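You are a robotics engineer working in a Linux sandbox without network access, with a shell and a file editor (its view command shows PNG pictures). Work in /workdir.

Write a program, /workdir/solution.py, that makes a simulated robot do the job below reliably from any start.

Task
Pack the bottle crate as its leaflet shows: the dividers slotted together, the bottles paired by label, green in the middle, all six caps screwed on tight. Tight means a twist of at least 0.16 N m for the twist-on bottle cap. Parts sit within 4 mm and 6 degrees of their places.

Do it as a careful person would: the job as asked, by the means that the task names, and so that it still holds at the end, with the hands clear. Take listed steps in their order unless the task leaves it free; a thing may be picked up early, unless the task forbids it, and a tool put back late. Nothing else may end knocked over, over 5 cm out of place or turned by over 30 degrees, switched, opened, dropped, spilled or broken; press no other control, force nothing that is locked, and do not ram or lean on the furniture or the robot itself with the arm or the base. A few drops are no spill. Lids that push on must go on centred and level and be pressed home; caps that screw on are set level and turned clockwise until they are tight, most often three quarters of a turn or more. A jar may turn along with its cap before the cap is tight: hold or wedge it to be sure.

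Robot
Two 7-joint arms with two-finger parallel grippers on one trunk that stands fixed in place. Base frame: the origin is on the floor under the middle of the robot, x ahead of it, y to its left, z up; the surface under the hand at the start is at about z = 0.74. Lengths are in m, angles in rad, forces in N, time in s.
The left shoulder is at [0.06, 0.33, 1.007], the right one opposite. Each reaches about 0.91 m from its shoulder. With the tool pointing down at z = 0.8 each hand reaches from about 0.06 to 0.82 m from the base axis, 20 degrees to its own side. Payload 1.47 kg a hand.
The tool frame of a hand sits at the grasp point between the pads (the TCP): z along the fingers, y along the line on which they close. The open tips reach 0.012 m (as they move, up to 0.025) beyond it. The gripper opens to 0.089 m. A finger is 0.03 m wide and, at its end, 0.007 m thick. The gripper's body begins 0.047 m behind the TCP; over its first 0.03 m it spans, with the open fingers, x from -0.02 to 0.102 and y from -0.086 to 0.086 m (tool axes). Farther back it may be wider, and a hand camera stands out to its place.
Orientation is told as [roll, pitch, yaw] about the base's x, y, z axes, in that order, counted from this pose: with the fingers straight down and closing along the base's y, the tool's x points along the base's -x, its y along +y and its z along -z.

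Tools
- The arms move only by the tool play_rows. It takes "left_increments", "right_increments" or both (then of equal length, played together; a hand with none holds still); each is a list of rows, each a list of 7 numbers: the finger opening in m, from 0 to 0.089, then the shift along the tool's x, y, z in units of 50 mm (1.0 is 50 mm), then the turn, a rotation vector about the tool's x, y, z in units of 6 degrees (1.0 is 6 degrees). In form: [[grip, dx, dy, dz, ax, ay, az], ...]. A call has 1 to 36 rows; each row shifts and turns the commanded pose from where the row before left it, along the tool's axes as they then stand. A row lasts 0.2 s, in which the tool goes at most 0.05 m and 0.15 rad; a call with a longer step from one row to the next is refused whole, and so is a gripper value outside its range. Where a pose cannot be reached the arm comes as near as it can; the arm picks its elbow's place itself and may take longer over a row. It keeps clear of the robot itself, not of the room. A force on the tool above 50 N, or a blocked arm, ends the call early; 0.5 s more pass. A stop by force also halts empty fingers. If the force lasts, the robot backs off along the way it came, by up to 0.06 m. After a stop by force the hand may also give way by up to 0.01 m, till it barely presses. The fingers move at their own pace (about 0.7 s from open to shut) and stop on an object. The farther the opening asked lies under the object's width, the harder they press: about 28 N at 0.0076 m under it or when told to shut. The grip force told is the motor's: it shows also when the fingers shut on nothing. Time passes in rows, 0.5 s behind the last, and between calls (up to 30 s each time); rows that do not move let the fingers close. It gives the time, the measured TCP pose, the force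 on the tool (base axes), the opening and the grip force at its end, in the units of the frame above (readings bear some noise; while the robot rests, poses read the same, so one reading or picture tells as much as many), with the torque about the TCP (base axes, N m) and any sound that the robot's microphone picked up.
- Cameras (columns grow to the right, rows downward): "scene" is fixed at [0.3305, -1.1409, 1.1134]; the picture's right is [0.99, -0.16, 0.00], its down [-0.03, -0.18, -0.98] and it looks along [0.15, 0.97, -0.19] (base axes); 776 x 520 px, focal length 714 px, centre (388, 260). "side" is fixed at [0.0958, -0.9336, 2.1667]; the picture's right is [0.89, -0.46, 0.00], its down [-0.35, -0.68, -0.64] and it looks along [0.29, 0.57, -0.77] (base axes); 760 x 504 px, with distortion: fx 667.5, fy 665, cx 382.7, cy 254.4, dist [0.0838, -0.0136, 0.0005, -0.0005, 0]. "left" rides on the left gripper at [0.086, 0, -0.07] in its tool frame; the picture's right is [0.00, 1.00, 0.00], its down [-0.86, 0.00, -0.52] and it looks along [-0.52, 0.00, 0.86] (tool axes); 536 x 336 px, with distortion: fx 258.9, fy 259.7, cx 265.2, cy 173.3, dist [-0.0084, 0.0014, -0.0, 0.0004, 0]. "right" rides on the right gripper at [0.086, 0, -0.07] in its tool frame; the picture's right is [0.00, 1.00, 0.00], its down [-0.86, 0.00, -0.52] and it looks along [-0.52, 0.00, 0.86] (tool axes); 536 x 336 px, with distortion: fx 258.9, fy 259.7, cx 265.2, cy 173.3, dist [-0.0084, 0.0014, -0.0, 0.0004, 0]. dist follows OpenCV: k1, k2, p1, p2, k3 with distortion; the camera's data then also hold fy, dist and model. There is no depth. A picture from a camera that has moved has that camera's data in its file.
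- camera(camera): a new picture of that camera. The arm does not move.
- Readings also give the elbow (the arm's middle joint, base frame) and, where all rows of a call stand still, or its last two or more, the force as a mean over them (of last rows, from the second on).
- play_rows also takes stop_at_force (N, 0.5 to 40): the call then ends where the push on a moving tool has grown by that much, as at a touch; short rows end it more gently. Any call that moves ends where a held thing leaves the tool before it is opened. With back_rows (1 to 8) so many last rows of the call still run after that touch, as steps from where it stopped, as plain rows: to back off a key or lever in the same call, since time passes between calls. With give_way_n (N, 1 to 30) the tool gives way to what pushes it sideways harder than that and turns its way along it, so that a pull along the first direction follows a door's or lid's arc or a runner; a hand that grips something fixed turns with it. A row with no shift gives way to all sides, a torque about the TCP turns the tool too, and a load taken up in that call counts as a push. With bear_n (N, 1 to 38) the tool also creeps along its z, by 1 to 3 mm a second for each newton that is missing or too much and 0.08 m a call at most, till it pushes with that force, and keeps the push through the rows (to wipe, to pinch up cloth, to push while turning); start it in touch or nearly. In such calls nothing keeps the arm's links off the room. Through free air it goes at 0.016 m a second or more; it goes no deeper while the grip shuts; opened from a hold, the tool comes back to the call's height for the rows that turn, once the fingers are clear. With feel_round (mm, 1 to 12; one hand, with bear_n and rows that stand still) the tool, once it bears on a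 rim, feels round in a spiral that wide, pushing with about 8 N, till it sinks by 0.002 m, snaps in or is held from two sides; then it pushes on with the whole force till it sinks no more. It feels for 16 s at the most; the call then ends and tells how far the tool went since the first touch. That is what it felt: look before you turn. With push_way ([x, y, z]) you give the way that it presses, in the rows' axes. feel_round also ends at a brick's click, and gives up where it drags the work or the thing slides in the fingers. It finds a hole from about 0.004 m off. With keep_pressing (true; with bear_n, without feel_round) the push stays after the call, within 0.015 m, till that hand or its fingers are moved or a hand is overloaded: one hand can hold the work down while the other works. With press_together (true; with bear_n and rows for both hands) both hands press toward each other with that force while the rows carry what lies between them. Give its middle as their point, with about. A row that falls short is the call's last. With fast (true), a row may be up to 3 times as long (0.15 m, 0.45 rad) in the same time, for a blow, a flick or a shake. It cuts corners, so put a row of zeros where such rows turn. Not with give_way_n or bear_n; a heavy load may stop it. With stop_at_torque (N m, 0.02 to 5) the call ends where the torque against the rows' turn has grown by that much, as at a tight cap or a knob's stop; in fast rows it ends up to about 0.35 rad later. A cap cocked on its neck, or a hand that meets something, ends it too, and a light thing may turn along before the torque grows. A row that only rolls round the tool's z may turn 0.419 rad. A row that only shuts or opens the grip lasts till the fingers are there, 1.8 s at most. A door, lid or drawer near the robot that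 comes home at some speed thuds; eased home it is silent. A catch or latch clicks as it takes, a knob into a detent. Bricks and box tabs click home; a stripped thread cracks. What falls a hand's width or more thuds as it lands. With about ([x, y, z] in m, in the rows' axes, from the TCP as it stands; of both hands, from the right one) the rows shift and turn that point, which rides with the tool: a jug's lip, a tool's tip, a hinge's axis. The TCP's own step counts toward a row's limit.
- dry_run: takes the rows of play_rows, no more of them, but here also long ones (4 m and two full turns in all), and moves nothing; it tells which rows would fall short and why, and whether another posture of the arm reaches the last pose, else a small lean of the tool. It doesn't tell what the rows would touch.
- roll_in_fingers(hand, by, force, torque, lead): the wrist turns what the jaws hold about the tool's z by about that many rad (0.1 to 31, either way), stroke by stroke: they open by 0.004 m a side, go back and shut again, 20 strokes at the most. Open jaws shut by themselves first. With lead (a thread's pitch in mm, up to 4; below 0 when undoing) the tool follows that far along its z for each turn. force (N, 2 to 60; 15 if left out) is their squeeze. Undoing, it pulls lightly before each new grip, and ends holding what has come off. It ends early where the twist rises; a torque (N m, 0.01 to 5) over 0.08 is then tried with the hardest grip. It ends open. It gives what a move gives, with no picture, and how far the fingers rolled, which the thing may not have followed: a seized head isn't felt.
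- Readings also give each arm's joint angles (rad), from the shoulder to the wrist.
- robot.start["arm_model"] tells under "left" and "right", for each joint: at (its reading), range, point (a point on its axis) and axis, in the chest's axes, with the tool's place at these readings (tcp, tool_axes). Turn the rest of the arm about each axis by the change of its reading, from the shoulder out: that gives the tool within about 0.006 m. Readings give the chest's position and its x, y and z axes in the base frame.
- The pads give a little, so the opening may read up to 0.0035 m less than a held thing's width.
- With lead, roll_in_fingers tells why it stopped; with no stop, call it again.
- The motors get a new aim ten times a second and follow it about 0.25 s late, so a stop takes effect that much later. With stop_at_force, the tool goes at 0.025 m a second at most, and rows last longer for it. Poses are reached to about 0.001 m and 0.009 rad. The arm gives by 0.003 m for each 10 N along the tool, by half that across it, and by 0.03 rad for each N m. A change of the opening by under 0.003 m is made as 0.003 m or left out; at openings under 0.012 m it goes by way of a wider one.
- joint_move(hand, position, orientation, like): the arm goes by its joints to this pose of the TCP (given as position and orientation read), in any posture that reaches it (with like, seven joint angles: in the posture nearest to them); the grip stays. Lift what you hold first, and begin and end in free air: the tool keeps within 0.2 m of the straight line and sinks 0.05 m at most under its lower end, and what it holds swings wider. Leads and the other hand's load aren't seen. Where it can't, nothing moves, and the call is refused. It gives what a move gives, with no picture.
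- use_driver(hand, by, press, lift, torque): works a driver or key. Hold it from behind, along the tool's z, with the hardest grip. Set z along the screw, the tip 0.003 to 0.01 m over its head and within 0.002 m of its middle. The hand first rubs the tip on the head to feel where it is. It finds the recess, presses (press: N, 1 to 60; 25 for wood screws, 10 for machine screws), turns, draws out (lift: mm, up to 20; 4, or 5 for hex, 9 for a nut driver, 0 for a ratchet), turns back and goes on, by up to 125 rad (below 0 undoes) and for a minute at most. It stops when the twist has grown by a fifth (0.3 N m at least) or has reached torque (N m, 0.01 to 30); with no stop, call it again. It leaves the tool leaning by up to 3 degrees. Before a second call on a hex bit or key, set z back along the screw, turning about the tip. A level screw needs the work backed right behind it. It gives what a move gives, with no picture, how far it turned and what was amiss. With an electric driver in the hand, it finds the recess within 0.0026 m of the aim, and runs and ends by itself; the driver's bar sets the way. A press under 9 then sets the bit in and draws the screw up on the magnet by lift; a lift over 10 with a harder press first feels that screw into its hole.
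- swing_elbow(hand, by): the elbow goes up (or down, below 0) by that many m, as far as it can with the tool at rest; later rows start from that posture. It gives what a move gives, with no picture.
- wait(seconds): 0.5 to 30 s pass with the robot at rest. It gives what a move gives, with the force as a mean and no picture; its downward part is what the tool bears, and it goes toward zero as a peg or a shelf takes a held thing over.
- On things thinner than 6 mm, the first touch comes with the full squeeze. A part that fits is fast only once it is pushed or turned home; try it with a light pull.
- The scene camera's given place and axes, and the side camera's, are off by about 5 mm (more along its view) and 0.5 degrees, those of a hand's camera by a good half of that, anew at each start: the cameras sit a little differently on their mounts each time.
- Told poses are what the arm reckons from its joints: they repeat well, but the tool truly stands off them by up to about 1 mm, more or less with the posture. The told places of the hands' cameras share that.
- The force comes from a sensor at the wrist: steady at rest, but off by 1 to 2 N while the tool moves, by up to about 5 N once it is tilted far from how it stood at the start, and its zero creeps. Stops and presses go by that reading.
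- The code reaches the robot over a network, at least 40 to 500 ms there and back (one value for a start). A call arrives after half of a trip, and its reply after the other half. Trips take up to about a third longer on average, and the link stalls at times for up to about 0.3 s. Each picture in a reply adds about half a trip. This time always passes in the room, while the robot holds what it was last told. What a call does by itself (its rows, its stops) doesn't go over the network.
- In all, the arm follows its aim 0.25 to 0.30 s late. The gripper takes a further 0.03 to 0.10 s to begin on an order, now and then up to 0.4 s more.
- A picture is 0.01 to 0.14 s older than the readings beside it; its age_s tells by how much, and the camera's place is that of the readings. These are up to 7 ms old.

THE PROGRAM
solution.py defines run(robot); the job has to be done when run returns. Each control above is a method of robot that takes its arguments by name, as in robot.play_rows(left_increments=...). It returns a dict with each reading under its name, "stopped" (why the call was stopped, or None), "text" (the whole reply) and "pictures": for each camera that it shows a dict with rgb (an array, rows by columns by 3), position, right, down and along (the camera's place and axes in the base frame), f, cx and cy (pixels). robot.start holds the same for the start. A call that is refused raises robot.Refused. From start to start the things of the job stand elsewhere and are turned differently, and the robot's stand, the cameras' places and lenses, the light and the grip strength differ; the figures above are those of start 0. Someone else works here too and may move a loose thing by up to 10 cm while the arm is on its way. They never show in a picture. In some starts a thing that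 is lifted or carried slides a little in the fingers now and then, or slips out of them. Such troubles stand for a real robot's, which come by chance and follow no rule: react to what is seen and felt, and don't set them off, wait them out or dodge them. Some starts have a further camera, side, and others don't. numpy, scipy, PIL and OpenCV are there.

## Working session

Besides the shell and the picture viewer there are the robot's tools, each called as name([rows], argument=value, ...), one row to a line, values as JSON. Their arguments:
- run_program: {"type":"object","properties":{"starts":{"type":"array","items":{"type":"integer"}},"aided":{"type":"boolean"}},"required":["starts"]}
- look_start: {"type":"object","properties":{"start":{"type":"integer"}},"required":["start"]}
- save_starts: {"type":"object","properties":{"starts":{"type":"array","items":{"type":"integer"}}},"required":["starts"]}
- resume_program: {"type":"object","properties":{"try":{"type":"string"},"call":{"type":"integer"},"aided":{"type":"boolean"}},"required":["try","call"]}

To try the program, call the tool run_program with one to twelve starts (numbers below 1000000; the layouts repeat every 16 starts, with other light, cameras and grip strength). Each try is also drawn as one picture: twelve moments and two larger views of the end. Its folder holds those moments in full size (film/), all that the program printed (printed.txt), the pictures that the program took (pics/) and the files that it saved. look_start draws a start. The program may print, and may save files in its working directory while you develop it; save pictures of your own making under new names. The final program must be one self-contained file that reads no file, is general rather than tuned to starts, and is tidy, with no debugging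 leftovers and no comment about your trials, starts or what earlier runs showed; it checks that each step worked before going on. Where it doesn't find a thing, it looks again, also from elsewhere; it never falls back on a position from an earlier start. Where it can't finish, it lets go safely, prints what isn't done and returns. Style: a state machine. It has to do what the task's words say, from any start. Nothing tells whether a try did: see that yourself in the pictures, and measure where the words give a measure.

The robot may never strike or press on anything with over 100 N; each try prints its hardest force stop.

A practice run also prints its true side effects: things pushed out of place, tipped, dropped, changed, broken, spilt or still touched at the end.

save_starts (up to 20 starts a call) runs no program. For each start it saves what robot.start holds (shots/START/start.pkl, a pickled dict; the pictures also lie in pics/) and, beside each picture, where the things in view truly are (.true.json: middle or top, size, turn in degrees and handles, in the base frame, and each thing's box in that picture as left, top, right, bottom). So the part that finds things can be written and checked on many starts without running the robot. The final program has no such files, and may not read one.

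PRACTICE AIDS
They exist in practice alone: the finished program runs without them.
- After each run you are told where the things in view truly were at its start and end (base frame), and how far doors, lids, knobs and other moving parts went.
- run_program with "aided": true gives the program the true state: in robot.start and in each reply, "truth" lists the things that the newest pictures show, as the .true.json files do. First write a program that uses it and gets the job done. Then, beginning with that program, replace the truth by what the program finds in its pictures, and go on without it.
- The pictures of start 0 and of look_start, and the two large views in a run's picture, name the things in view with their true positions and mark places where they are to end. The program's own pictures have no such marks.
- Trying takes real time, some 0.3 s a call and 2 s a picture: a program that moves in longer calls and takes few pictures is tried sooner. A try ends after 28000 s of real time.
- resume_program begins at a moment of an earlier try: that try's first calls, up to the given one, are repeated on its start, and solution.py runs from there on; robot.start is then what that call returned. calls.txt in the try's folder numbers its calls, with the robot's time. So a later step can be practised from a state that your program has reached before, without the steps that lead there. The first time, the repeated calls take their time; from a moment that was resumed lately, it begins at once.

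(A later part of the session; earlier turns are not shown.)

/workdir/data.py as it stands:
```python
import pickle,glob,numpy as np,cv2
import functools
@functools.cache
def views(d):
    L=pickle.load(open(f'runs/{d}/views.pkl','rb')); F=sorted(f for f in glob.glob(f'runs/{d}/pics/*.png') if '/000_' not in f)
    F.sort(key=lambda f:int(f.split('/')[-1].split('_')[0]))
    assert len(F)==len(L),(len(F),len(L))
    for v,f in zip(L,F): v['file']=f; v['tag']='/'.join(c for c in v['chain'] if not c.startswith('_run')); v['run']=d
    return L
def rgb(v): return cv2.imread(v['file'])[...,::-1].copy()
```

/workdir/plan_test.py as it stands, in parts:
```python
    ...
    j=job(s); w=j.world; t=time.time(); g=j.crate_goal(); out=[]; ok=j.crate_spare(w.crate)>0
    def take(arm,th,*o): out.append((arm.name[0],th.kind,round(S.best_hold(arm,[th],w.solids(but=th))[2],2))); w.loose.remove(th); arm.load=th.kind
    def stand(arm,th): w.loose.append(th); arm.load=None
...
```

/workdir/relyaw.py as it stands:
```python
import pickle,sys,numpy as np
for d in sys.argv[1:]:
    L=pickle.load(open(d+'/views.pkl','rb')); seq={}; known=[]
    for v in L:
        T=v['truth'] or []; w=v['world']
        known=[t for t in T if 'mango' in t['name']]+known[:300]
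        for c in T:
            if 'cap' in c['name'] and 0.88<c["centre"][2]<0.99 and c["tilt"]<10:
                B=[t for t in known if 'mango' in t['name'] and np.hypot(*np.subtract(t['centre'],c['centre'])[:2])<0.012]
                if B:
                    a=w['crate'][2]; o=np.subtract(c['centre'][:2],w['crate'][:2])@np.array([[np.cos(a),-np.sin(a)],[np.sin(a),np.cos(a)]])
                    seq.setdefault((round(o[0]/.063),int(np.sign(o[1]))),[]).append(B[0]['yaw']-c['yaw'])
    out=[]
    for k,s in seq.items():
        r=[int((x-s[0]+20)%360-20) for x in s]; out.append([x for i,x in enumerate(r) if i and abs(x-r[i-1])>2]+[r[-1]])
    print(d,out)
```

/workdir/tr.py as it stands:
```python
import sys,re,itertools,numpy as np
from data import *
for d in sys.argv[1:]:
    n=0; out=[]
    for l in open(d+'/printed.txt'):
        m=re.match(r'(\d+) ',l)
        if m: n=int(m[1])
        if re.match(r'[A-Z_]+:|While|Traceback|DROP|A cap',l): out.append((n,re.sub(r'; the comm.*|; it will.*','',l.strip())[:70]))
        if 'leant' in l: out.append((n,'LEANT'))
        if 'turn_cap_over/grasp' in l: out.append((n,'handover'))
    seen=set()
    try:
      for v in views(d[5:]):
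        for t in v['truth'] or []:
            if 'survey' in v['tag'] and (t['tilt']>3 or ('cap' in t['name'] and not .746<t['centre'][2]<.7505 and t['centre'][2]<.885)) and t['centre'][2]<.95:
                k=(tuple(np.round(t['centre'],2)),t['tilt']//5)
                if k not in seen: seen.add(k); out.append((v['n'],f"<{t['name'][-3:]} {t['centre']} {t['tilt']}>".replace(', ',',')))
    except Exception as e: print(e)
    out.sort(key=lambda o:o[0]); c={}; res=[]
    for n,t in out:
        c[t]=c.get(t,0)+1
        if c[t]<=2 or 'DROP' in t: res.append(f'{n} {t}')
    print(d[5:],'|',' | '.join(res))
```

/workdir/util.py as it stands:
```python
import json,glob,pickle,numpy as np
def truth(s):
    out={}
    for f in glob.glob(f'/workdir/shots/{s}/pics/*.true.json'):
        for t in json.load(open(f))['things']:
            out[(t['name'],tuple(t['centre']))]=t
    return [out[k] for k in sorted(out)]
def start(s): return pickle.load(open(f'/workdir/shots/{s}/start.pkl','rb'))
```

```bash
cd /workdir && sed -i 's/def take(arm,th,\*o): out/def take(arm,th,*o): arm.hold=S.best_hold(arm,[th],w.solids(but=th)); arm.pose[:2]=th.xy; out/' plan_test.py && python3 plan_test.py 2>&1 | tail -16 | cut -c1-170
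```

```text
0 False [ 0.62  0.09 -1.52] [ 0.55  0.04 -0.3 ] l [ 0.   -0.07] 0.00 lift 0.03 [('r', 'cap', '0.0')] [20, 20, 20, 35, 20, 20] 6 1.3s
1 False [ 0.61  0.   -1.41] [0.57 0.   0.  ] l [ 0.   -0.07] 0.00 lift 0.03 [] [20, 20, 20, 20, 20, 20] 6 1.2s
2 False [0.7  0.02 1.36] [0.57 0.   0.  ] r [0.   0.07] 0.00 lift 0.03 [('r', 'cap', '0.0'), ('r', 'cap', '0.0')] [20, 20, 20, 55, 20, 20] 6 1.5s
3 False [ 0.64  0.04 -1.57] [0.56 0.02 0.  ] l [ 0.   -0.07] 0.00 lift 0.03 [('l', 'blue', '0.35')] [20, 20, 20, 20, 20, 20] 6 1.2s
4 False [0.54 0.   1.47] [0.54 0.   0.  ] r [ 0.   -0.07] 0.00 lift 0.03 [] [20, 20, 20, 20, 20, 20] 6 1.1s
5 False [0.57 0.   1.47] [ 0.57 -0.02  0.3 ] r [ 0.   -0.07] 0.00 lift 0.03 [] [20, 20, 20, 35, 20, 20] 6 1.2s
6 False [ 0.61  0.04 -1.31] [0.56 0.02 0.  ] l [ 0.   -0.07] 0.00 lift 0.03 [('r', 'cap', '0.0')] [20, 20, 20, 20, 20, 20] 6 1.3s
7 False [0.67 0.12 0.1 ] [0.55 0.03 0.3 ] l [0.   0.07] 0.00 lift 0.03 [('r', 'cap', '0.0')] [20, 20, 20, 20, 20, 35] 6 1.3s
8 False [0.68 0.02 0.72] [0.57 0.   0.  ] l [0.   0.07] 0.00 lift 0.03 [('r', 'cap', '0.0')] [20, 20, 20, 20, 20, 25] 6 1.3s
9 False [0.6  0.13 0.93] [0.5  0.09 0.  ] l [ 0.   -0.07] 0.00 lift 0.03 [('r', 'cap', '0.0')] [20, 20, 20, 20, 20, 20] 6 1.2s
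10 False [ 0.64  0.14 -1.52] [0.54 0.04 0.  ] l [ 0.   -0.07] 0.00 lift 0.03 [('r', 'cap', '0.0'), ('r', 'cap', '0.0')] [20, 20, 20, 35, 20, 25] 6 1.5s
11 False [0.64 0.14 0.03] [0.54 0.04 0.  ] l [ 0.   -0.07] 0.00 lift 0.03 [('r', 'cap', '0.0'), ('r', 'cap', '0.0'), ('r', 'cap', '0.0')] [20, 20, 20, 20, 20, 20] 6 1.7s
12 False [ 0.61 -0.05 -0.26] [0.57 0.   0.  ] r [ 0.   -0.07] 0.00 lift 0.03 [] [20, 25, 20, 20, 20, 20] 6 1.1s
13 False [ 0.62 -0.1  -0.17] [ 0.53 -0.06  0.  ] r [ 0.   -0.07] 0.00 lift 0.03 [('r', 'cap', '0.0')] [20, 20, 20, 30, 20, 20] 6 1.3s
14 False [ 0.52  0.07 -1.5 ] [0.52 0.08 0.  ] l [ 0.   -0.07] 0.00 lift 0.03 [] [20, 20, 20, 20, 20, 20] 6 1.1s
15 False [ 0.62  0.1  -1.57] [0.54 0.04 0.  ] l [ 0.   -0.07] 0.00 lift 0.03 [('r', 'cap', '0.0'), ('r', 'cap', '0.0')] [20, 20, 20, 45, 20, 20] 6 1.5s
```

run_program(starts=[400,404,421,414,439,456,470,495,497,514,531,556], aided=true)

```text
start 400: the program ran to its end; ended at 956 s after 554 calls; force stops 0; side effects: none; picture: runs/019_start400/film.png
truly, at the start (base frame, m): bottle crate middle [0.623, 0.091, 0.777], turned 93.0 degrees; long divider middle [0.755, -0.171, 0.779], turned -81.0 degrees; short divider middle [0.672, -0.184, 0.779], turned -81.0 degrees; short divider middle [0.713, -0.178, 0.779], turned -81.0 degrees; ripe mango bottle middle [0.75, 0.09, 0.814], turned -105.0 degrees; ripe mango bottle middle [0.591, 0.428, 0.814], turned 36.0 degrees; green mango bottle middle [0.497, 0.335, 0.814], turned -92.0 degrees; green mango bottle middle [0.854, 0.414, 0.814], turned 40.0 degrees; mango milk bottle middle [0.752, 0.371, 0.814], turned -166.0 degrees; mango milk bottle middle [0.625, 0.276, 0.814], turned -166.0 degrees; twist-on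 bottle cap middle [0.496, 0.071, 0.748], turned 113.0 degrees; twist-on bottle cap middle [0.459, -0.063, 0.748], turned 179.0 degrees; twist-on bottle cap middle [0.448, -0.202, 0.748], turned -39.0 degrees; twist-on bottle cap middle [0.559, -0.098, 0.748], turned -159.0 degrees; twist-on bottle cap middle [0.598, -0.165, 0.748], turned -94.0 degrees; twist-on bottle cap middle [0.566, -0.244, 0.748], turned -127.0 degrees
truly, at the end (base frame, m): bottle crate middle [0.551, 0.046, 0.777], turned 163.0 degrees; long divider middle [0.551, 0.046, 0.779], turned 163.0 degrees; short divider middle [0.521, 0.056, 0.779], turned -107.0 degrees; short divider middle [0.58, 0.037, 0.779], turned -107.0 degrees; ripe mango bottle middle [0.619, 0.057, 0.822], turned -141.0 degrees; ripe mango bottle middle [0.601, -0.002, 0.822], turned -7.0 degrees; green mango bottle middle [0.541, 0.016, 0.822], turned -120.0 degrees; green mango bottle middle [0.56, 0.077, 0.822], turned 6.0 degrees; mango milk bottle middle [0.5, 0.094, 0.822], turned 129.0 degrees; mango milk bottle middle [0.481, 0.035, 0.822], turned 150.0 degrees; twist-on bottle cap middle [0.541, 0.016, 0.891], turned -86.0 degrees; twist-on bottle cap middle [0.601, -0.002, 0.891], turned 166.0 degrees; twist-on bottle cap middle [0.481, 0.035, 0.891], turned -50.0 degrees; twist-on bottle cap middle [0.619, 0.057, 0.891], turned -170.0 degrees; twist-on bottle cap middle [0.56, 0.077, 0.891], turned -178.0 degrees; twist-on bottle cap middle [0.5, 0.094, 0.891], turned -158.0 degrees
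                                                                                                                                                                                                                                                                                                                                                                                                                                                                                                                                                                                                                                                                                                                                                                                                                                                                                                                                                                                                                                                                                                                                                                                                                                                                                                                                                                                                                                                                                                                                                                                                                                                                                                                                                                                                                                                                                                                                                                                                                                                                                                                                                                                                                                                                                                                                                                                                                                                                                                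                                                 troubles {} calls 554 pics 90 clock 955.5 real 945

start 404: the program ran to its end; ended at 777 s after 478 calls; force stops 0; side effects: none; picture: runs/019_start404/film.png
truly, at the start (base frame, m): bottle crate middle [0.537, 0.0, 0.777], turned -96.0 degrees; long divider middle [0.645, -0.298, 0.779], turned -88.0 degrees; short divider middle [0.561, -0.301, 0.779], turned -88.0 degrees; short divider middle [0.603, -0.299, 0.779], turned -88.0 degrees; ripe mango bottle middle [0.627, 0.187, 0.814], turned -64.0 degrees; ripe mango bottle middle [0.432, 0.377, 0.814], turned 8.0 degrees; green mango bottle middle [0.367, 0.13, 0.814], turned -2.0 degrees; green mango bottle middle [0.741, 0.326, 0.814], turned 8.0 degrees; mango milk bottle middle [0.545, 0.287, 0.814], turned -176.0 degrees; mango milk bottle middle [0.465, 0.164, 0.814], turned -155.0 degrees; twist-on bottle cap middle [0.361, -0.024, 0.748], turned 110.0 degrees; twist-on bottle cap middle [0.376, -0.249, 0.748], turned -18.0 degrees; twist-on bottle cap middle [0.355, -0.361, 0.748], turned -68.0 degrees; twist-on bottle cap middle [0.563, -0.177, 0.748], turned 1.0 degrees; twist-on bottle cap middle [0.487, -0.245, 0.748], turned -21.0 degrees; twist-on bottle cap middle [0.42, -0.365, 0.748], turned -172.0 degrees
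truly, at the end (base frame, m): bottle crate middle [0.535, -0.001, 0.777], turned 180.0 degrees; long divider middle [0.535, -0.001, 0.779], turned 180.0 degrees; short divider middle [0.505, -0.001, 0.779], turned -90.0 degrees; short divider middle [0.567, -0.001, 0.779], turned -90.0 degrees; ripe mango bottle middle [0.6, 0.028, 0.822], turned -137.0 degrees; ripe mango bottle middle [0.598, -0.034, 0.822], turned -36.0 degrees; green mango bottle middle [0.537, -0.031, 0.822], turned 24.0 degrees; green mango bottle middle [0.536, 0.034, 0.822], turned -27.0 degrees; mango milk bottle middle [0.472, 0.033, 0.822], turned -173.0 degrees; mango milk bottle middle [0.474, -0.031, 0.822], turned -157.0 degrees; twist-on bottle cap middle [0.598, -0.034, 0.892], turned -98.0 degrees; twist-on bottle cap middle [0.536, 0.034, 0.892], turned -13.0 degrees; twist-on bottle cap middle [0.355, -0.361, 0.748], turned -68.0 degrees; twist-on bottle cap middle [0.6, 0.028, 0.892], turned 6.0 degrees; twist-on bottle cap middle [0.537, -0.031, 0.892], turned -55.0 degrees; twist-on bottle cap middle [0.478, -0.355, 0.748], turned -116.0 degrees
                                                                                                                                                                                                                                                                                                                                                                                                                                                                                                                                                                                                                                                                                                                                                                                                                                                                                                                                                                                                                                                                                                                                                                                                                                                                                          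                                                                                                                                                                                                                                                                                                                                                                                                                                                                                                                                                                                                                                                                                                                                                                                                                                                                                                                                                                                                                                                                                                                                                                                                                                          troubles {2: 1, 13: 10} calls 478 pics 115 clock 777.1 real 737

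start 421: the program ran to its end; ended at 974 s after 512 calls; force stops 0; side effects: none; picture: runs/019_start421/film.png
truly, at the start (base frame, m): bottle crate middle [0.569, 0.004, 0.777], turned -96.0 degrees; long divider middle [0.697, -0.24, 0.779], turned -77.0 degrees; short divider middle [0.616, -0.26, 0.779], turned -77.0 degrees; short divider middle [0.657, -0.25, 0.779], turned -77.0 degrees; ripe mango bottle middle [0.674, 0.169, 0.814], turned 69.0 degrees; ripe mango bottle middle [0.502, 0.347, 0.814], turned -26.0 degrees; green mango bottle middle [0.42, 0.247, 0.814], turned 4.0 degrees; green mango bottle middle [0.854, 0.313, 0.814], turned -1.0 degrees; mango milk bottle middle [0.62, 0.285, 0.814], turned 166.0 degrees; mango milk bottle middle [0.43, 0.07, 0.814], turned 43.0 degrees; twist-on bottle cap middle [0.412, -0.144, 0.748], turned 52.0 degrees; twist-on bottle cap middle [0.414, -0.256, 0.748], turned -92.0 degrees; twist-on bottle cap middle [0.427, -0.344, 0.748], turned -77.0 degrees; twist-on bottle cap middle [0.527, -0.167, 0.748], turned -62.0 degrees; twist-on bottle cap middle [0.47, -0.246, 0.748], turned 93.0 degrees; twist-on bottle cap middle [0.527, -0.371, 0.748], turned -109.0 degrees
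truly, at the end (base frame, m): bottle crate middle [0.564, -0.012, 0.777], turned -163.0 degrees; long divider middle [0.564, -0.012, 0.779], turned 18.0 degrees; short divider middle [0.534, -0.021, 0.779], turned 108.0 degrees; short divider middle [0.594, -0.002, 0.779], turned 108.0 degrees; ripe mango bottle middle [0.615, 0.037, 0.822], turned 0.0 degrees; ripe mango bottle middle [0.634, -0.023, 0.822], turned -66.0 degrees; green mango bottle middle [0.574, -0.042, 0.822], turned 9.0 degrees; green mango bottle middle [0.554, 0.019, 0.822], turned -90.0 degrees; mango milk bottle middle [0.494, 0.0, 0.822], turned 61.0 degrees; mango milk bottle middle [0.514, -0.063, 0.822], turned 48.0 degrees; twist-on bottle cap middle [0.615, 0.037, 0.891], turned -7.0 degrees; twist-on bottle cap middle [0.554, 0.019, 0.891], turned -110.0 degrees; twist-on bottle cap middle [0.514, -0.063, 0.891], turned -105.0 degrees; twist-on bottle cap middle [0.634, -0.023, 0.891], turned -107.0 degrees; twist-on bottle cap middle [0.574, -0.042, 0.891], turned -1.0 degrees; twist-on bottle cap middle [0.494, 0.0, 0.891], turned 124.0 degrees
                                                                                                                                                                                                                                                                                                                                                                                                                                                                                                                                                                                                                                                                                                                                                                                                                                                                                                                                                                                                                                                                                                                                                                                                                                                                                                 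                                                                                                                                                                                                                                                                                                                                                                                                                                                                                                                                                                                                                                                                                                                                                                                                                                                                                                                                                                                                                                                                                                                                                                                                                                                troubles {} calls 512 pics 87 clock 973.8 real 893

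start 414: the program ran to its end; ended at 1112 s after 606 calls; force stops 0; side effects: none; picture: runs/019_start414/film.png
truly, at the start (base frame, m): bottle crate middle [0.515, 0.071, 0.777], turned -86.0 degrees; long divider middle [0.719, -0.21, 0.779], turned -62.0 degrees; short divider middle [0.645, -0.249, 0.779], turned -62.0 degrees; short divider middle [0.682, -0.229, 0.779], turned -62.0 degrees; ripe mango bottle middle [0.666, 0.168, 0.814], turned 179.0 degrees; ripe mango bottle middle [0.455, 0.421, 0.814], turned -12.0 degrees; green mango bottle middle [0.425, 0.285, 0.814], turned 111.0 degrees; green mango bottle middle [0.546, 0.385, 0.814], turned -114.0 degrees; mango milk bottle middle [0.63, 0.271, 0.814], turned 161.0 degrees; mango milk bottle middle [0.365, 0.135, 0.814], turned -97.0 degrees; twist-on bottle cap middle [0.369, -0.083, 0.748], turned 46.0 degrees; twist-on bottle cap middle [0.392, -0.159, 0.748], turned 176.0 degrees; twist-on bottle cap middle [0.359, -0.291, 0.748], turned 59.0 degrees; twist-on bottle cap middle [0.36, -0.012, 0.748], turned -118.0 degrees; twist-on bottle cap middle [0.52, -0.197, 0.748], turned -105.0 degrees; twist-on bottle cap middle [0.502, -0.322, 0.748], turned 100.0 degrees
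truly, at the end (base frame, m): bottle crate middle [0.572, -0.002, 0.777], turned -1.0 degrees; long divider middle [0.572, -0.002, 0.779], turned -1.0 degrees; short divider middle [0.54, -0.001, 0.779], turned 89.0 degrees; short divider middle [0.603, -0.002, 0.779], turned 89.0 degrees; ripe mango bottle middle [0.636, 0.029, 0.822], turned 95.0 degrees; ripe mango bottle middle [0.634, -0.034, 0.822], turned -46.0 degrees; green mango bottle middle [0.572, -0.034, 0.822], turned 118.0 degrees; green mango bottle middle [0.573, 0.028, 0.822], turned -155.0 degrees; mango milk bottle middle [0.509, 0.031, 0.822], turned 127.0 degrees; mango milk bottle middle [0.509, -0.033, 0.822], turned -151.0 degrees; twist-on bottle cap middle [0.572, -0.034, 0.891], turned 14.0 degrees; twist-on bottle cap middle [0.573, 0.028, 0.891], turned 156.0 degrees; twist-on bottle cap middle [0.509, 0.031, 0.891], turned -72.0 degrees; twist-on bottle cap middle [0.636, 0.029, 0.891], turned -153.0 degrees; twist-on bottle cap middle [0.634, -0.034, 0.891], turned 113.0 degrees; twist-on bottle cap middle [0.509, -0.033, 0.891], turned 68.0 degrees
                                                                                                                                                                                                                                                                                                                                                                                                                                                                                                                                                                                                                                                                                                                                                                                                                                                                                                                                                                                                                                                                                                                                                                                                                                                                                             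                                                                                                                                                                                                                                                                                                                                                                                                                                                                                                                                                                                                                                                                                                                                                                                                                                                                                                                                                                                                                                                                                                                                                                                                                                             troubles {0: 1} calls 606 pics 108 clock 1111.6 real 1087

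start 439: the program ran to its end; ended at 1147 s after 591 calls; force stops 0; side effects: none; picture: runs/019_start439/film.png
truly, at the start (base frame, m): bottle crate middle [0.673, 0.117, 0.777], turned 6.0 degrees; long divider middle [0.746, -0.081, 0.779], turned -88.0 degrees; short divider middle [0.662, -0.085, 0.779], turned -88.0 degrees; short divider middle [0.704, -0.083, 0.779], turned -88.0 degrees; ripe mango bottle middle [0.687, 0.37, 0.814], turned 29.0 degrees; ripe mango bottle middle [0.632, 0.489, 0.814], turned 87.0 degrees; green mango bottle middle [0.552, 0.411, 0.814], turned 81.0 degrees; green mango bottle middle [0.778, 0.51, 0.814], turned -110.0 degrees; mango milk bottle middle [0.847, 0.41, 0.814], turned -83.0 degrees; mango milk bottle middle [0.542, 0.289, 0.814], turned 42.0 degrees; twist-on bottle cap middle [0.456, -0.042, 0.748], turned -117.0 degrees; twist-on bottle cap middle [0.451, -0.123, 0.748], turned -94.0 degrees; twist-on bottle cap middle [0.457, -0.255, 0.748], turned -137.0 degrees; twist-on bottle cap middle [0.461, 0.154, 0.748], turned 109.0 degrees; twist-on bottle cap middle [0.593, -0.091, 0.748], turned 122.0 degrees; twist-on bottle cap middle [0.568, -0.215, 0.748], turned -162.0 degrees
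truly, at the end (base frame, m): bottle crate middle [0.53, 0.058, 0.777], turned 0.0 degrees; long divider middle [0.531, 0.058, 0.779], turned -180.0 degrees; short divider middle [0.499, 0.058, 0.779], turned -90.0 degrees; short divider middle [0.561, 0.057, 0.779], turned -89.0 degrees; ripe mango bottle middle [0.593, 0.091, 0.822], turned -74.0 degrees; ripe mango bottle middle [0.593, 0.029, 0.822], turned 71.0 degrees; green mango bottle middle [0.531, 0.028, 0.822], turned 75.0 degrees; green mango bottle middle [0.53, 0.091, 0.822], turned -176.0 degrees; mango milk bottle middle [0.467, 0.09, 0.822], turned -109.0 degrees; mango milk bottle middle [0.468, 0.027, 0.822], turned 6.0 degrees; twist-on bottle cap middle [0.53, 0.091, 0.891], turned -111.0 degrees; twist-on bottle cap middle [0.531, 0.028, 0.891], turned -112.0 degrees; twist-on bottle cap middle [0.467, 0.09, 0.891], turned -159.0 degrees; twist-on bottle cap middle [0.593, 0.029, 0.891], turned 97.0 degrees; twist-on bottle cap middle [0.593, 0.091, 0.891], turned 34.0 degrees; twist-on bottle cap middle [0.468, 0.027, 0.891], turned 178.0 degrees
                                                                                                                                                                                                                                                                                                                                                                                                                                                                                                                                                                                                                                                                                                                                                                                                                                                                                                                                                                                                                                                                                                                                                                                                                                                                                                         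                                                                                                                                                                                                                                                                                                                                                                                                                                                                                                                                                                                                                                                                                                                                                                                                                                                                                                                                                                                                                                                                                                                                                                                                                                 troubles {8: 1} calls 591 pics 101 clock 1146.9 real 1131

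start 456: the program ran to its end; ended at 1001 s after 531 calls; force stops 0; side effects: none; picture: runs/019_start456/film.png
truly, at the start (base frame, m): bottle crate middle [0.681, 0.025, 0.777], turned -139.0 degrees; long divider middle [0.781, -0.214, 0.779], turned -74.0 degrees; short divider middle [0.701, -0.237, 0.779], turned -74.0 degrees; short divider middle [0.741, -0.225, 0.779], turned -74.0 degrees; ripe mango bottle middle [0.712, 0.229, 0.814], turned 148.0 degrees; ripe mango bottle middle [0.503, 0.42, 0.814], turned 120.0 degrees; green mango bottle middle [0.622, 0.329, 0.814], turned -27.0 degrees; green mango bottle middle [0.664, 0.429, 0.814], turned -12.0 degrees; mango milk bottle middle [0.813, 0.367, 0.814], turned -64.0 degrees; mango milk bottle middle [0.576, 0.238, 0.814], turned 74.0 degrees; twist-on bottle cap middle [0.487, -0.066, 0.748], turned -99.0 degrees; twist-on bottle cap middle [0.593, -0.278, 0.748], turned -73.0 degrees; twist-on bottle cap middle [0.511, -0.309, 0.748], turned 90.0 degrees; twist-on bottle cap middle [0.515, -0.133, 0.748], turned 37.0 degrees; twist-on bottle cap middle [0.589, -0.195, 0.748], turned -93.0 degrees; twist-on bottle cap middle [0.654, -0.344, 0.748], turned 109.0 degrees
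truly, at the end (base frame, m): bottle crate middle [0.571, 0.002, 0.777], turned -180.0 degrees; long divider middle [0.571, 0.002, 0.779], turned 0.0 degrees; short divider middle [0.54, 0.002, 0.779], turned 90.0 degrees; short divider middle [0.602, 0.002, 0.779], turned 90.0 degrees; ripe mango bottle middle [0.634, 0.034, 0.822], turned 55.0 degrees; ripe mango bottle middle [0.632, -0.028, 0.822], turned 92.0 degrees; green mango bottle middle [0.571, -0.028, 0.822], turned -34.0 degrees; green mango bottle middle [0.57, 0.034, 0.822], turned -36.0 degrees; mango milk bottle middle [0.508, 0.034, 0.822], turned -102.0 degrees; mango milk bottle middle [0.508, -0.029, 0.822], turned 19.0 degrees; twist-on bottle cap middle [0.571, -0.028, 0.891], turned -131.0 degrees; twist-on bottle cap middle [0.57, 0.034, 0.891], turned -91.0 degrees; twist-on bottle cap middle [0.508, -0.029, 0.891], turned 59.0 degrees; twist-on bottle cap middle [0.632, -0.028, 0.891], turned 4.0 degrees; twist-on bottle cap middle [0.634, 0.034, 0.891], turned -152.0 degrees; twist-on bottle cap middle [0.508, 0.034, 0.891], turned 124.0 degrees
                                                                                                                                                                                                                                                                                                                                                                                                                                                                                                                                                                                                                                                                                                                                                                                                                                                                                                                                                                                                                                                                                                                                                                                                                                                                                                     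                                                                                                                                                                                                                                                                                                                                                                                                                                                                                                                                                                                                                                                                                                                                                                                                                                                                                                                                                                                                                                                                                                                                                                                                                                           troubles {} calls 531 pics 88 clock 1000.4 real 967

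start 470: the program ran to its end; ended at 1089 s after 572 calls; force stops 0; side effects: none; picture: runs/019_start470/film.png
truly, at the start (base frame, m): bottle crate middle [0.607, 0.037, 0.777], turned -75.0 degrees; long divider middle [0.693, -0.258, 0.779], turned -91.0 degrees; short divider middle [0.609, -0.256, 0.779], turned -91.0 degrees; short divider middle [0.651, -0.257, 0.779], turned -91.0 degrees; ripe mango bottle middle [0.631, 0.221, 0.814], turned -158.0 degrees; ripe mango bottle middle [0.557, 0.409, 0.814], turned -25.0 degrees; green mango bottle middle [0.435, 0.313, 0.814], turned -25.0 degrees; green mango bottle middle [0.757, 0.338, 0.814], turned -23.0 degrees; mango milk bottle middle [0.586, 0.316, 0.814], turned -47.0 degrees; mango milk bottle middle [0.501, 0.223, 0.814], turned 133.0 degrees; twist-on bottle cap middle [0.414, 0.084, 0.748], turned -149.0 degrees; twist-on bottle cap middle [0.412, -0.163, 0.748], turned 48.0 degrees; twist-on bottle cap middle [0.438, -0.295, 0.748], turned -108.0 degrees; twist-on bottle cap middle [0.63, -0.125, 0.748], turned -118.0 degrees; twist-on bottle cap middle [0.549, -0.12, 0.748], turned -88.0 degrees; twist-on bottle cap middle [0.516, -0.195, 0.748], turned -9.0 degrees
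truly, at the end (base frame, m): bottle crate middle [0.561, 0.017, 0.777], turned 0.0 degrees; long divider middle [0.561, 0.017, 0.779], turned 180.0 degrees; short divider middle [0.529, 0.017, 0.779], turned -90.0 degrees; short divider middle [0.591, 0.018, 0.779], turned -90.0 degrees; ripe mango bottle middle [0.623, 0.048, 0.822], turned 126.0 degrees; ripe mango bottle middle [0.621, -0.015, 0.822], turned -70.0 degrees; green mango bottle middle [0.561, -0.013, 0.822], turned -28.0 degrees; green mango bottle middle [0.56, 0.048, 0.822], turned -58.0 degrees; mango milk bottle middle [0.498, 0.049, 0.822], turned -85.0 degrees; mango milk bottle middle [0.496, -0.013, 0.822], turned 90.0 degrees; twist-on bottle cap middle [0.623, 0.048, 0.891], turned 173.0 degrees; twist-on bottle cap middle [0.56, 0.048, 0.891], turned 33.0 degrees; twist-on bottle cap middle [0.496, -0.013, 0.891], turned -127.0 degrees; twist-on bottle cap middle [0.621, -0.015, 0.891], turned -159.0 degrees; twist-on bottle cap middle [0.498, 0.049, 0.891], turned -116.0 degrees; twist-on bottle cap middle [0.561, -0.013, 0.891], turned -33.0 degrees
                                                                                                                                                                                                                                                                                                                                                                                                                                                                                                                                                                                                                                                                                                                                                                                                                                                                                                                                                                                                                                                                                                                                                                                                                                                                                               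                                                                                                                                                                                                                                                                                                                                                                                                                                                                                                                                                                                                                                                                                                                                                                                                                                                                                                                                                                                                                                                                                                                                                                                                                                            troubles {9: 1} calls 572 pics 99 clock 1088.6 real 1021

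start 495: the program ran to its end; ended at 1017 s after 544 calls; force stops 0; side effects: none; picture: runs/019_start495/film.png
truly, at the start (base frame, m): bottle crate middle [0.625, 0.095, 0.777], turned -90.0 degrees; long divider middle [0.748, -0.178, 0.779], turned -90.0 degrees; short divider middle [0.664, -0.179, 0.779], turned -90.0 degrees; short divider middle [0.706, -0.178, 0.779], turned -90.0 degrees; ripe mango bottle middle [0.738, 0.276, 0.814], turned -45.0 degrees; ripe mango bottle middle [0.542, 0.457, 0.814], turned -75.0 degrees; green mango bottle middle [0.496, 0.354, 0.814], turned -174.0 degrees; green mango bottle middle [0.892, 0.452, 0.814], turned 1.0 degrees; mango milk bottle middle [0.635, 0.424, 0.814], turned -171.0 degrees; mango milk bottle middle [0.536, 0.254, 0.814], turned -53.0 degrees; twist-on bottle cap middle [0.47, 0.049, 0.748], turned -160.0 degrees; twist-on bottle cap middle [0.503, -0.127, 0.748], turned -91.0 degrees; twist-on bottle cap middle [0.449, -0.218, 0.748], turned 165.0 degrees; twist-on bottle cap middle [0.511, -0.026, 0.748], turned 68.0 degrees; twist-on bottle cap middle [0.605, -0.097, 0.748], turned 0.0 degrees; twist-on bottle cap middle [0.579, -0.162, 0.748], turned -79.0 degrees
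truly, at the end (base frame, m): bottle crate middle [0.544, 0.046, 0.777], turned 179.0 degrees; long divider middle [0.545, 0.047, 0.779], turned 179.0 degrees; short divider middle [0.513, 0.047, 0.779], turned -91.0 degrees; short divider middle [0.576, 0.046, 0.779], turned -91.0 degrees; ripe mango bottle middle [0.607, 0.076, 0.822], turned -116.0 degrees; ripe mango bottle middle [0.606, 0.015, 0.822], turned -106.0 degrees; green mango bottle middle [0.544, 0.016, 0.822], turned -178.0 degrees; green mango bottle middle [0.545, 0.079, 0.822], turned -43.0 degrees; mango milk bottle middle [0.481, 0.081, 0.822], turned 160.0 degrees; mango milk bottle middle [0.48, 0.015, 0.822], turned -101.0 degrees; twist-on bottle cap middle [0.606, 0.015, 0.891], turned 163.0 degrees; twist-on bottle cap middle [0.544, 0.016, 0.891], turned -114.0 degrees; twist-on bottle cap middle [0.481, 0.081, 0.891], turned 160.0 degrees; twist-on bottle cap middle [0.48, 0.015, 0.891], turned 64.0 degrees; twist-on bottle cap middle [0.607, 0.076, 0.891], turned -15.0 degrees; twist-on bottle cap middle [0.545, 0.079, 0.891], turned -180.0 degrees
                                                                                                                                                                                                                                                                                                                                                                                                                                                                                                                                                                                                                                                                                                                                                                                                                                                                                                                                                                                                                                                                                                                                                                                                                                                                                               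                                                                                                                                                                                                                                                                                                                                                                                                                                                                                                                                                                                                                                                                                                                                                                                                                                                                                                                                                                                                                                                                                                                                                                                                                                                 troubles {} calls 544 pics 91 clock 1017.3 real 997

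start 497: the program ran to its end; ended at 1007 s after 527 calls; force stops 0; side effects: none; picture: runs/019_start497/film.png
truly, at the start (base frame, m): bottle crate middle [0.612, 0.001, 0.777], turned -81.0 degrees; long divider middle [0.732, -0.265, 0.779], turned -90.0 degrees; short divider middle [0.648, -0.265, 0.779], turned -90.0 degrees; short divider middle [0.69, -0.265, 0.779], turned -90.0 degrees; ripe mango bottle middle [0.704, 0.169, 0.814], turned 155.0 degrees; ripe mango bottle middle [0.536, 0.355, 0.814], turned 169.0 degrees; green mango bottle middle [0.479, 0.159, 0.814], turned -1.0 degrees; green mango bottle middle [0.653, 0.351, 0.814], turned 103.0 degrees; mango milk bottle middle [0.766, 0.292, 0.814], turned 86.0 degrees; mango milk bottle middle [0.525, 0.245, 0.814], turned -121.0 degrees; twist-on bottle cap middle [0.461, -0.134, 0.748], turned -62.0 degrees; twist-on bottle cap middle [0.441, -0.256, 0.748], turned -165.0 degrees; twist-on bottle cap middle [0.482, -0.326, 0.748], turned 149.0 degrees; twist-on bottle cap middle [0.545, -0.182, 0.748], turned 24.0 degrees; twist-on bottle cap middle [0.565, -0.286, 0.748], turned -6.0 degrees; twist-on bottle cap middle [0.617, -0.374, 0.748], turned 78.0 degrees
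truly, at the end (base frame, m): bottle crate middle [0.574, 0.0, 0.777], turned 0.0 degrees; long divider middle [0.574, 0.001, 0.779], turned -180.0 degrees; short divider middle [0.543, 0.0, 0.779], turned -90.0 degrees; short divider middle [0.605, 0.001, 0.779], turned -90.0 degrees; ripe mango bottle middle [0.637, 0.032, 0.822], turned 84.0 degrees; ripe mango bottle middle [0.637, -0.03, 0.822], turned 127.0 degrees; green mango bottle middle [0.574, -0.03, 0.822], turned -16.0 degrees; green mango bottle middle [0.574, 0.033, 0.822], turned 68.0 degrees; mango milk bottle middle [0.511, 0.032, 0.822], turned 52.0 degrees; mango milk bottle middle [0.51, -0.031, 0.822], turned -171.0 degrees; twist-on bottle cap middle [0.637, -0.03, 0.891], turned -35.0 degrees; twist-on bottle cap middle [0.574, 0.033, 0.891], turned 178.0 degrees; twist-on bottle cap middle [0.51, -0.031, 0.891], turned 127.0 degrees; twist-on bottle cap middle [0.637, 0.032, 0.891], turned 3.0 degrees; twist-on bottle cap middle [0.574, -0.03, 0.891], turned -14.0 degrees; twist-on bottle cap middle [0.511, 0.032, 0.891], turned 72.0 degrees
                                                                                                                                                                                                                                                                                                                                                                                                                                                                                                                                                                                                                                                                                                                                                                                                                                                                                                                                                                                                                                                                                                                                                                                                                                                                                                            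                                                                                                                                                                                                                                                                                                                                                                                                                                                                                                                                                                                                                                                                                                                                                                                                                                                                                                                                                                                                                                                                                                                                                                                                                                troubles {9: 1} calls 527 pics 93 clock 1006.8 real 956

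start 514: the program ran to its end; ended at 1065 s after 627 calls; force stops 0; side effects: none; picture: runs/019_start514/film.png
truly, at the start (base frame, m): bottle crate middle [0.696, 0.019, 0.777], turned -102.0 degrees; long divider middle [0.782, -0.215, 0.779], turned -90.0 degrees; short divider middle [0.698, -0.215, 0.779], turned -90.0 degrees; short divider middle [0.74, -0.215, 0.779], turned -90.0 degrees; ripe mango bottle middle [0.772, 0.22, 0.814], turned -172.0 degrees; ripe mango bottle middle [0.558, 0.408, 0.814], turned 172.0 degrees; green mango bottle middle [0.555, 0.326, 0.814], turned -27.0 degrees; green mango bottle middle [0.926, 0.35, 0.814], turned 45.0 degrees; mango milk bottle middle [0.681, 0.332, 0.814], turned 27.0 degrees; mango milk bottle middle [0.535, 0.192, 0.814], turned -106.0 degrees; twist-on bottle cap middle [0.477, -0.075, 0.748], turned -172.0 degrees; twist-on bottle cap middle [0.546, -0.195, 0.748], turned -68.0 degrees; twist-on bottle cap middle [0.511, -0.311, 0.748], turned -106.0 degrees; twist-on bottle cap middle [0.516, 0.06, 0.748], turned -179.0 degrees; twist-on bottle cap middle [0.634, -0.201, 0.748], turned 101.0 degrees; twist-on bottle cap middle [0.591, -0.28, 0.748], turned 45.0 degrees
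truly, at the end (base frame, m): bottle crate middle [0.57, 0.001, 0.777], turned 179.0 degrees; long divider middle [0.57, 0.001, 0.779], turned 179.0 degrees; short divider middle [0.538, 0.001, 0.779], turned -91.0 degrees; short divider middle [0.601, 0.0, 0.779], turned -91.0 degrees; ripe mango bottle middle [0.634, 0.033, 0.822], turned 96.0 degrees; ripe mango bottle middle [0.632, -0.031, 0.822], turned 127.0 degrees; green mango bottle middle [0.571, -0.031, 0.822], turned -32.0 degrees; green mango bottle middle [0.57, 0.033, 0.822], turned 10.0 degrees; mango milk bottle middle [0.507, 0.032, 0.822], turned -23.0 degrees; mango milk bottle middle [0.507, -0.029, 0.822], turned -149.0 degrees; twist-on bottle cap middle [0.634, 0.033, 0.891], turned 175.0 degrees; twist-on bottle cap middle [0.571, -0.031, 0.891], turned -95.0 degrees; twist-on bottle cap middle [0.507, -0.029, 0.891], turned -128.0 degrees; twist-on bottle cap middle [0.632, -0.031, 0.891], turned 10.0 degrees; twist-on bottle cap middle [0.507, 0.032, 0.891], turned 65.0 degrees; twist-on bottle cap middle [0.57, 0.033, 0.891], turned -6.0 degrees
                                                                                                                                                                                                                                                                                                                                                                                                                                                                                                                                                                                                                                                                                                                                                                                                                                                                                                                                                                                                                                                                                                                                                                                                                                                                                                     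                                                                                                                                                                                                                                                                                                                                                                                                                                                                                                                                                                                                                                                                                                                                                                                                                                                                                                                                                                                                                                                                                                                                                                                                                        troubles {1: 1, 3: 1, 10: 1} calls 627 pics 113 clock 1064.5 real 1015

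start 531: the program ran to its end; ended at 1065 s after 534 calls; force stops 0; side effects: none; picture: runs/019_start531/film.png
truly, at the start (base frame, m): bottle crate middle [0.644, 0.041, 0.777], turned -90.0 degrees; long divider middle [0.76, -0.207, 0.779], turned -89.0 degrees; short divider middle [0.676, -0.208, 0.779], turned -89.0 degrees; short divider middle [0.718, -0.208, 0.779], turned -89.0 degrees; ripe mango bottle middle [0.745, 0.216, 0.814], turned 110.0 degrees; ripe mango bottle middle [0.474, 0.275, 0.814], turned 150.0 degrees; green mango bottle middle [0.566, 0.324, 0.814], turned -46.0 degrees; green mango bottle middle [0.751, 0.405, 0.814], turned -44.0 degrees; mango milk bottle middle [0.635, 0.211, 0.814], turned 38.0 degrees; mango milk bottle middle [0.451, 0.094, 0.814], turned -179.0 degrees; twist-on bottle cap middle [0.479, -0.151, 0.748], turned -145.0 degrees; twist-on bottle cap middle [0.454, -0.233, 0.748], turned 70.0 degrees; twist-on bottle cap middle [0.453, -0.303, 0.748], turned -53.0 degrees; twist-on bottle cap middle [0.601, -0.121, 0.748], turned -142.0 degrees; twist-on bottle cap middle [0.6, -0.189, 0.748], turned -86.0 degrees; twist-on bottle cap middle [0.592, -0.266, 0.748], turned 106.0 degrees
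truly, at the end (base frame, m): bottle crate middle [0.56, 0.018, 0.777], turned 0.0 degrees; long divider middle [0.56, 0.019, 0.779], turned 180.0 degrees; short divider middle [0.529, 0.019, 0.779], turned -90.0 degrees; short divider middle [0.591, 0.019, 0.779], turned -90.0 degrees; ripe mango bottle middle [0.624, 0.051, 0.822], turned 56.0 degrees; ripe mango bottle middle [0.623, -0.012, 0.822], turned 104.0 degrees; green mango bottle middle [0.561, -0.011, 0.822], turned -49.0 degrees; green mango bottle middle [0.562, 0.05, 0.822], turned -78.0 degrees; mango milk bottle middle [0.498, 0.049, 0.822], turned 13.0 degrees; mango milk bottle middle [0.496, -0.012, 0.822], turned 154.0 degrees; twist-on bottle cap middle [0.624, 0.051, 0.891], turned -163.0 degrees; twist-on bottle cap middle [0.562, 0.05, 0.891], turned 57.0 degrees; twist-on bottle cap middle [0.498, 0.049, 0.891], turned -69.0 degrees; twist-on bottle cap middle [0.623, -0.012, 0.891], turned -169.0 degrees; twist-on bottle cap middle [0.561, -0.011, 0.891], turned -166.0 degrees; twist-on bottle cap middle [0.496, -0.012, 0.891], turned 52.0 degrees
                                                                                                                                                                                                                                                                                                                                                                                                                                                                                                                                                                                                                                                                                                                                                                                                                                                                                                                                                                                                                                                                                                                                                                                                                                                                                                   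                                                                                                                                                                                                                                                                                                                                                                                                                                                                                                                                                                                                                                                                                                                                                                                                                                                                                                                                                                                                                                                                                                                                                                                                                                            troubles {} calls 534 pics 89 clock 1064.8 real 1011

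start 556: the program ran to its end; ended at 630 s after 369 calls; force stops 0; side effects: none; picture: runs/019_start556/film.png
truly, at the start (base frame, m): bottle crate middle [0.612, -0.054, 0.777], turned 165.0 degrees; long divider middle [0.757, -0.302, 0.779], turned -78.0 degrees; short divider middle [0.675, -0.32, 0.779], turned -78.0 degrees; short divider middle [0.716, -0.311, 0.779], turned -78.0 degrees; ripe mango bottle middle [0.784, 0.136, 0.814], turned 120.0 degrees; ripe mango bottle middle [0.557, 0.345, 0.814], turned -7.0 degrees; green mango bottle middle [0.517, 0.195, 0.814], turned 3.0 degrees; green mango bottle middle [0.649, 0.288, 0.814], turned -10.0 degrees; mango milk bottle middle [0.789, 0.236, 0.814], turned -127.0 degrees; mango milk bottle middle [0.633, 0.119, 0.814], turned -47.0 degrees; twist-on bottle cap middle [0.525, -0.185, 0.748], turned -90.0 degrees; twist-on bottle cap middle [0.501, -0.253, 0.748], turned -9.0 degrees; twist-on bottle cap middle [0.504, -0.35, 0.748], turned 61.0 degrees; twist-on bottle cap middle [0.601, -0.184, 0.748], turned -87.0 degrees; twist-on bottle cap middle [0.607, -0.248, 0.748], turned -91.0 degrees; twist-on bottle cap middle [0.57, -0.341, 0.748], turned -11.0 degrees
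truly, at the end (base frame, m): bottle crate middle [0.562, 0.001, 0.777], turned -179.0 degrees; long divider middle [0.562, 0.001, 0.779], turned 1.0 degrees; short divider middle [0.674, -0.321, 0.779], turned -78.0 degrees; short divider middle [0.593, 0.002, 0.779], turned 91.0 degrees; ripe mango bottle middle [0.784, 0.136, 0.814], turned 120.0 degrees; ripe mango bottle middle [0.557, 0.345, 0.814], turned -7.0 degrees; green mango bottle middle [0.517, 0.195, 0.814], turned 3.0 degrees; green mango bottle middle [0.649, 0.288, 0.814], turned -10.0 degrees; mango milk bottle middle [0.789, 0.236, 0.814], turned -127.0 degrees; mango milk bottle middle [0.633, 0.119, 0.814], turned -47.0 degrees; twist-on bottle cap middle [0.525, -0.185, 0.748], turned -90.0 degrees; twist-on bottle cap middle [0.501, -0.253, 0.748], turned -9.0 degrees; twist-on bottle cap middle [0.504, -0.35, 0.748], turned 61.0 degrees; twist-on bottle cap middle [0.601, -0.184, 0.748], turned -87.0 degrees; twist-on bottle cap middle [0.607, -0.248, 0.748], turned -91.0 degrees; twist-on bottle cap middle [0.57, -0.341, 0.748], turned -11.0 degrees
                                                                                                                                                                                                                                                                                                                                                                                                                                                                                                                                                                                                                                                                                                                                                                                                                                                                                                                                                                                                                                                                                                                                                                                                                                                                                                   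                                                                                                                                                                                                                                                                                                                                                                                                                                                                                                                                                                                                                                                                                                                                                                                                                                                                                                                                                                                                                                                                                                                                                                                                                                         troubles {1: 10} calls 369 pics 95 clock 630.1 real 411
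```

```bash
cd /workdir; python3 tr.py runs/019_* | cut -c1-900; python3 relyaw.py runs/019_* | cut -c1-200
```

```text
019_start400 | 
019_start404 | 117 FIT_DIVIDER: it found no way there; nothing moved | 362 START_CAP: it found no way there; nothing moved | 374 SURVEY: it found no way there; nothing moved | 386 SURVEY: it found no way there; nothing moved
019_start414 | 73 SET_CRATE: the fingers met something on their way down
019_start421 | 
019_start439 | 280 PLACE_BOTTLE: stopped in row 4 (left hand): the held thing left the to
019_start456 | 
019_start470 | 282 TAKE_CAP: the fingers closed to 0.0000 m, which is no cap
019_start495 | 
019_start497 | 247 TAKE_CAP: the cap is not seen
019_start514 | 130 FIT_DIVIDER: stopped in row 6 (right hand): the held thing left the to | 215 PLACE_BOTTLE: stopped in row 3 (left hand): the held thing left the to | 367 START_CAP: the cap has slid in the fingers
019_start531 | 
019_start556 | 144 FIT_DIVIDER: the divider is not felt in its grooves | 175 TAKE_DIVIDER: the fingers closed to 0.0000 m, which is no short divide | 198 TAKE_DIVIDER: the fingers closed to 0.0000 m, which is no short divide
runs/019_start400 [[159, 179, 179], [155, 178, 178], [157, 180, 180], [157, 180, 180], [153, 178, 178], [152, 179, 179]]
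runs/019_start404 [[158, 158], [154, 154], [157, 157], [157, 157]]
runs/019_start414 [[156, 179, 179], [158, 180, 180], [160, 179, 179], [155, 179, 179], [148, 180, 180], [160, 182, 182]]
runs/019_start421 [[152, 177, 177], [154, 176, 176], [156, 180, 180], [173, 195, 195], [152, 177, 177], [155, 177, 177]]
runs/019_start439 [[156, 180, 180], [156, 180, 180], [159, 177, 177], [156, 180, 180], [157, 180, 180], [155, 181, 181]]
runs/019_start456 [[158, 179, 179], [156, 179, 179], [156, 180, 180], [156, 180, 180], [157, 181, 181], [156, 180, 180]]
runs/019_start470 [[158, 181, 180], [155, 177, 177], [153, 176, 176], [154, 178, 177], [157, 179, 179], [156, 178, 178]]
runs/019_start495 [[154, 178, 178], [161, 179, 179], [156, 179, 179], [161, 185, 185], [160, 177, 176], [172, 180, 181]]
runs/019_start497 [[157, 181, 181], [153, 178, 178], [158, 180, 180], [158, 181, 181], [157, 180, 180], [158, 181, 181]]
runs/019_start514 [[157, 179, 179], [-6, 150, 173, 173], [156, 179, 179], [158, 179, 179], [158, 179, 179], [151, 180, 180]]
runs/019_start531 [[158, 180, 180], [162, 183, 183], [158, 181, 181], [156, 180, 181], [158, 182, 182], [159, 178, 178]]
runs/019_start556 []
```

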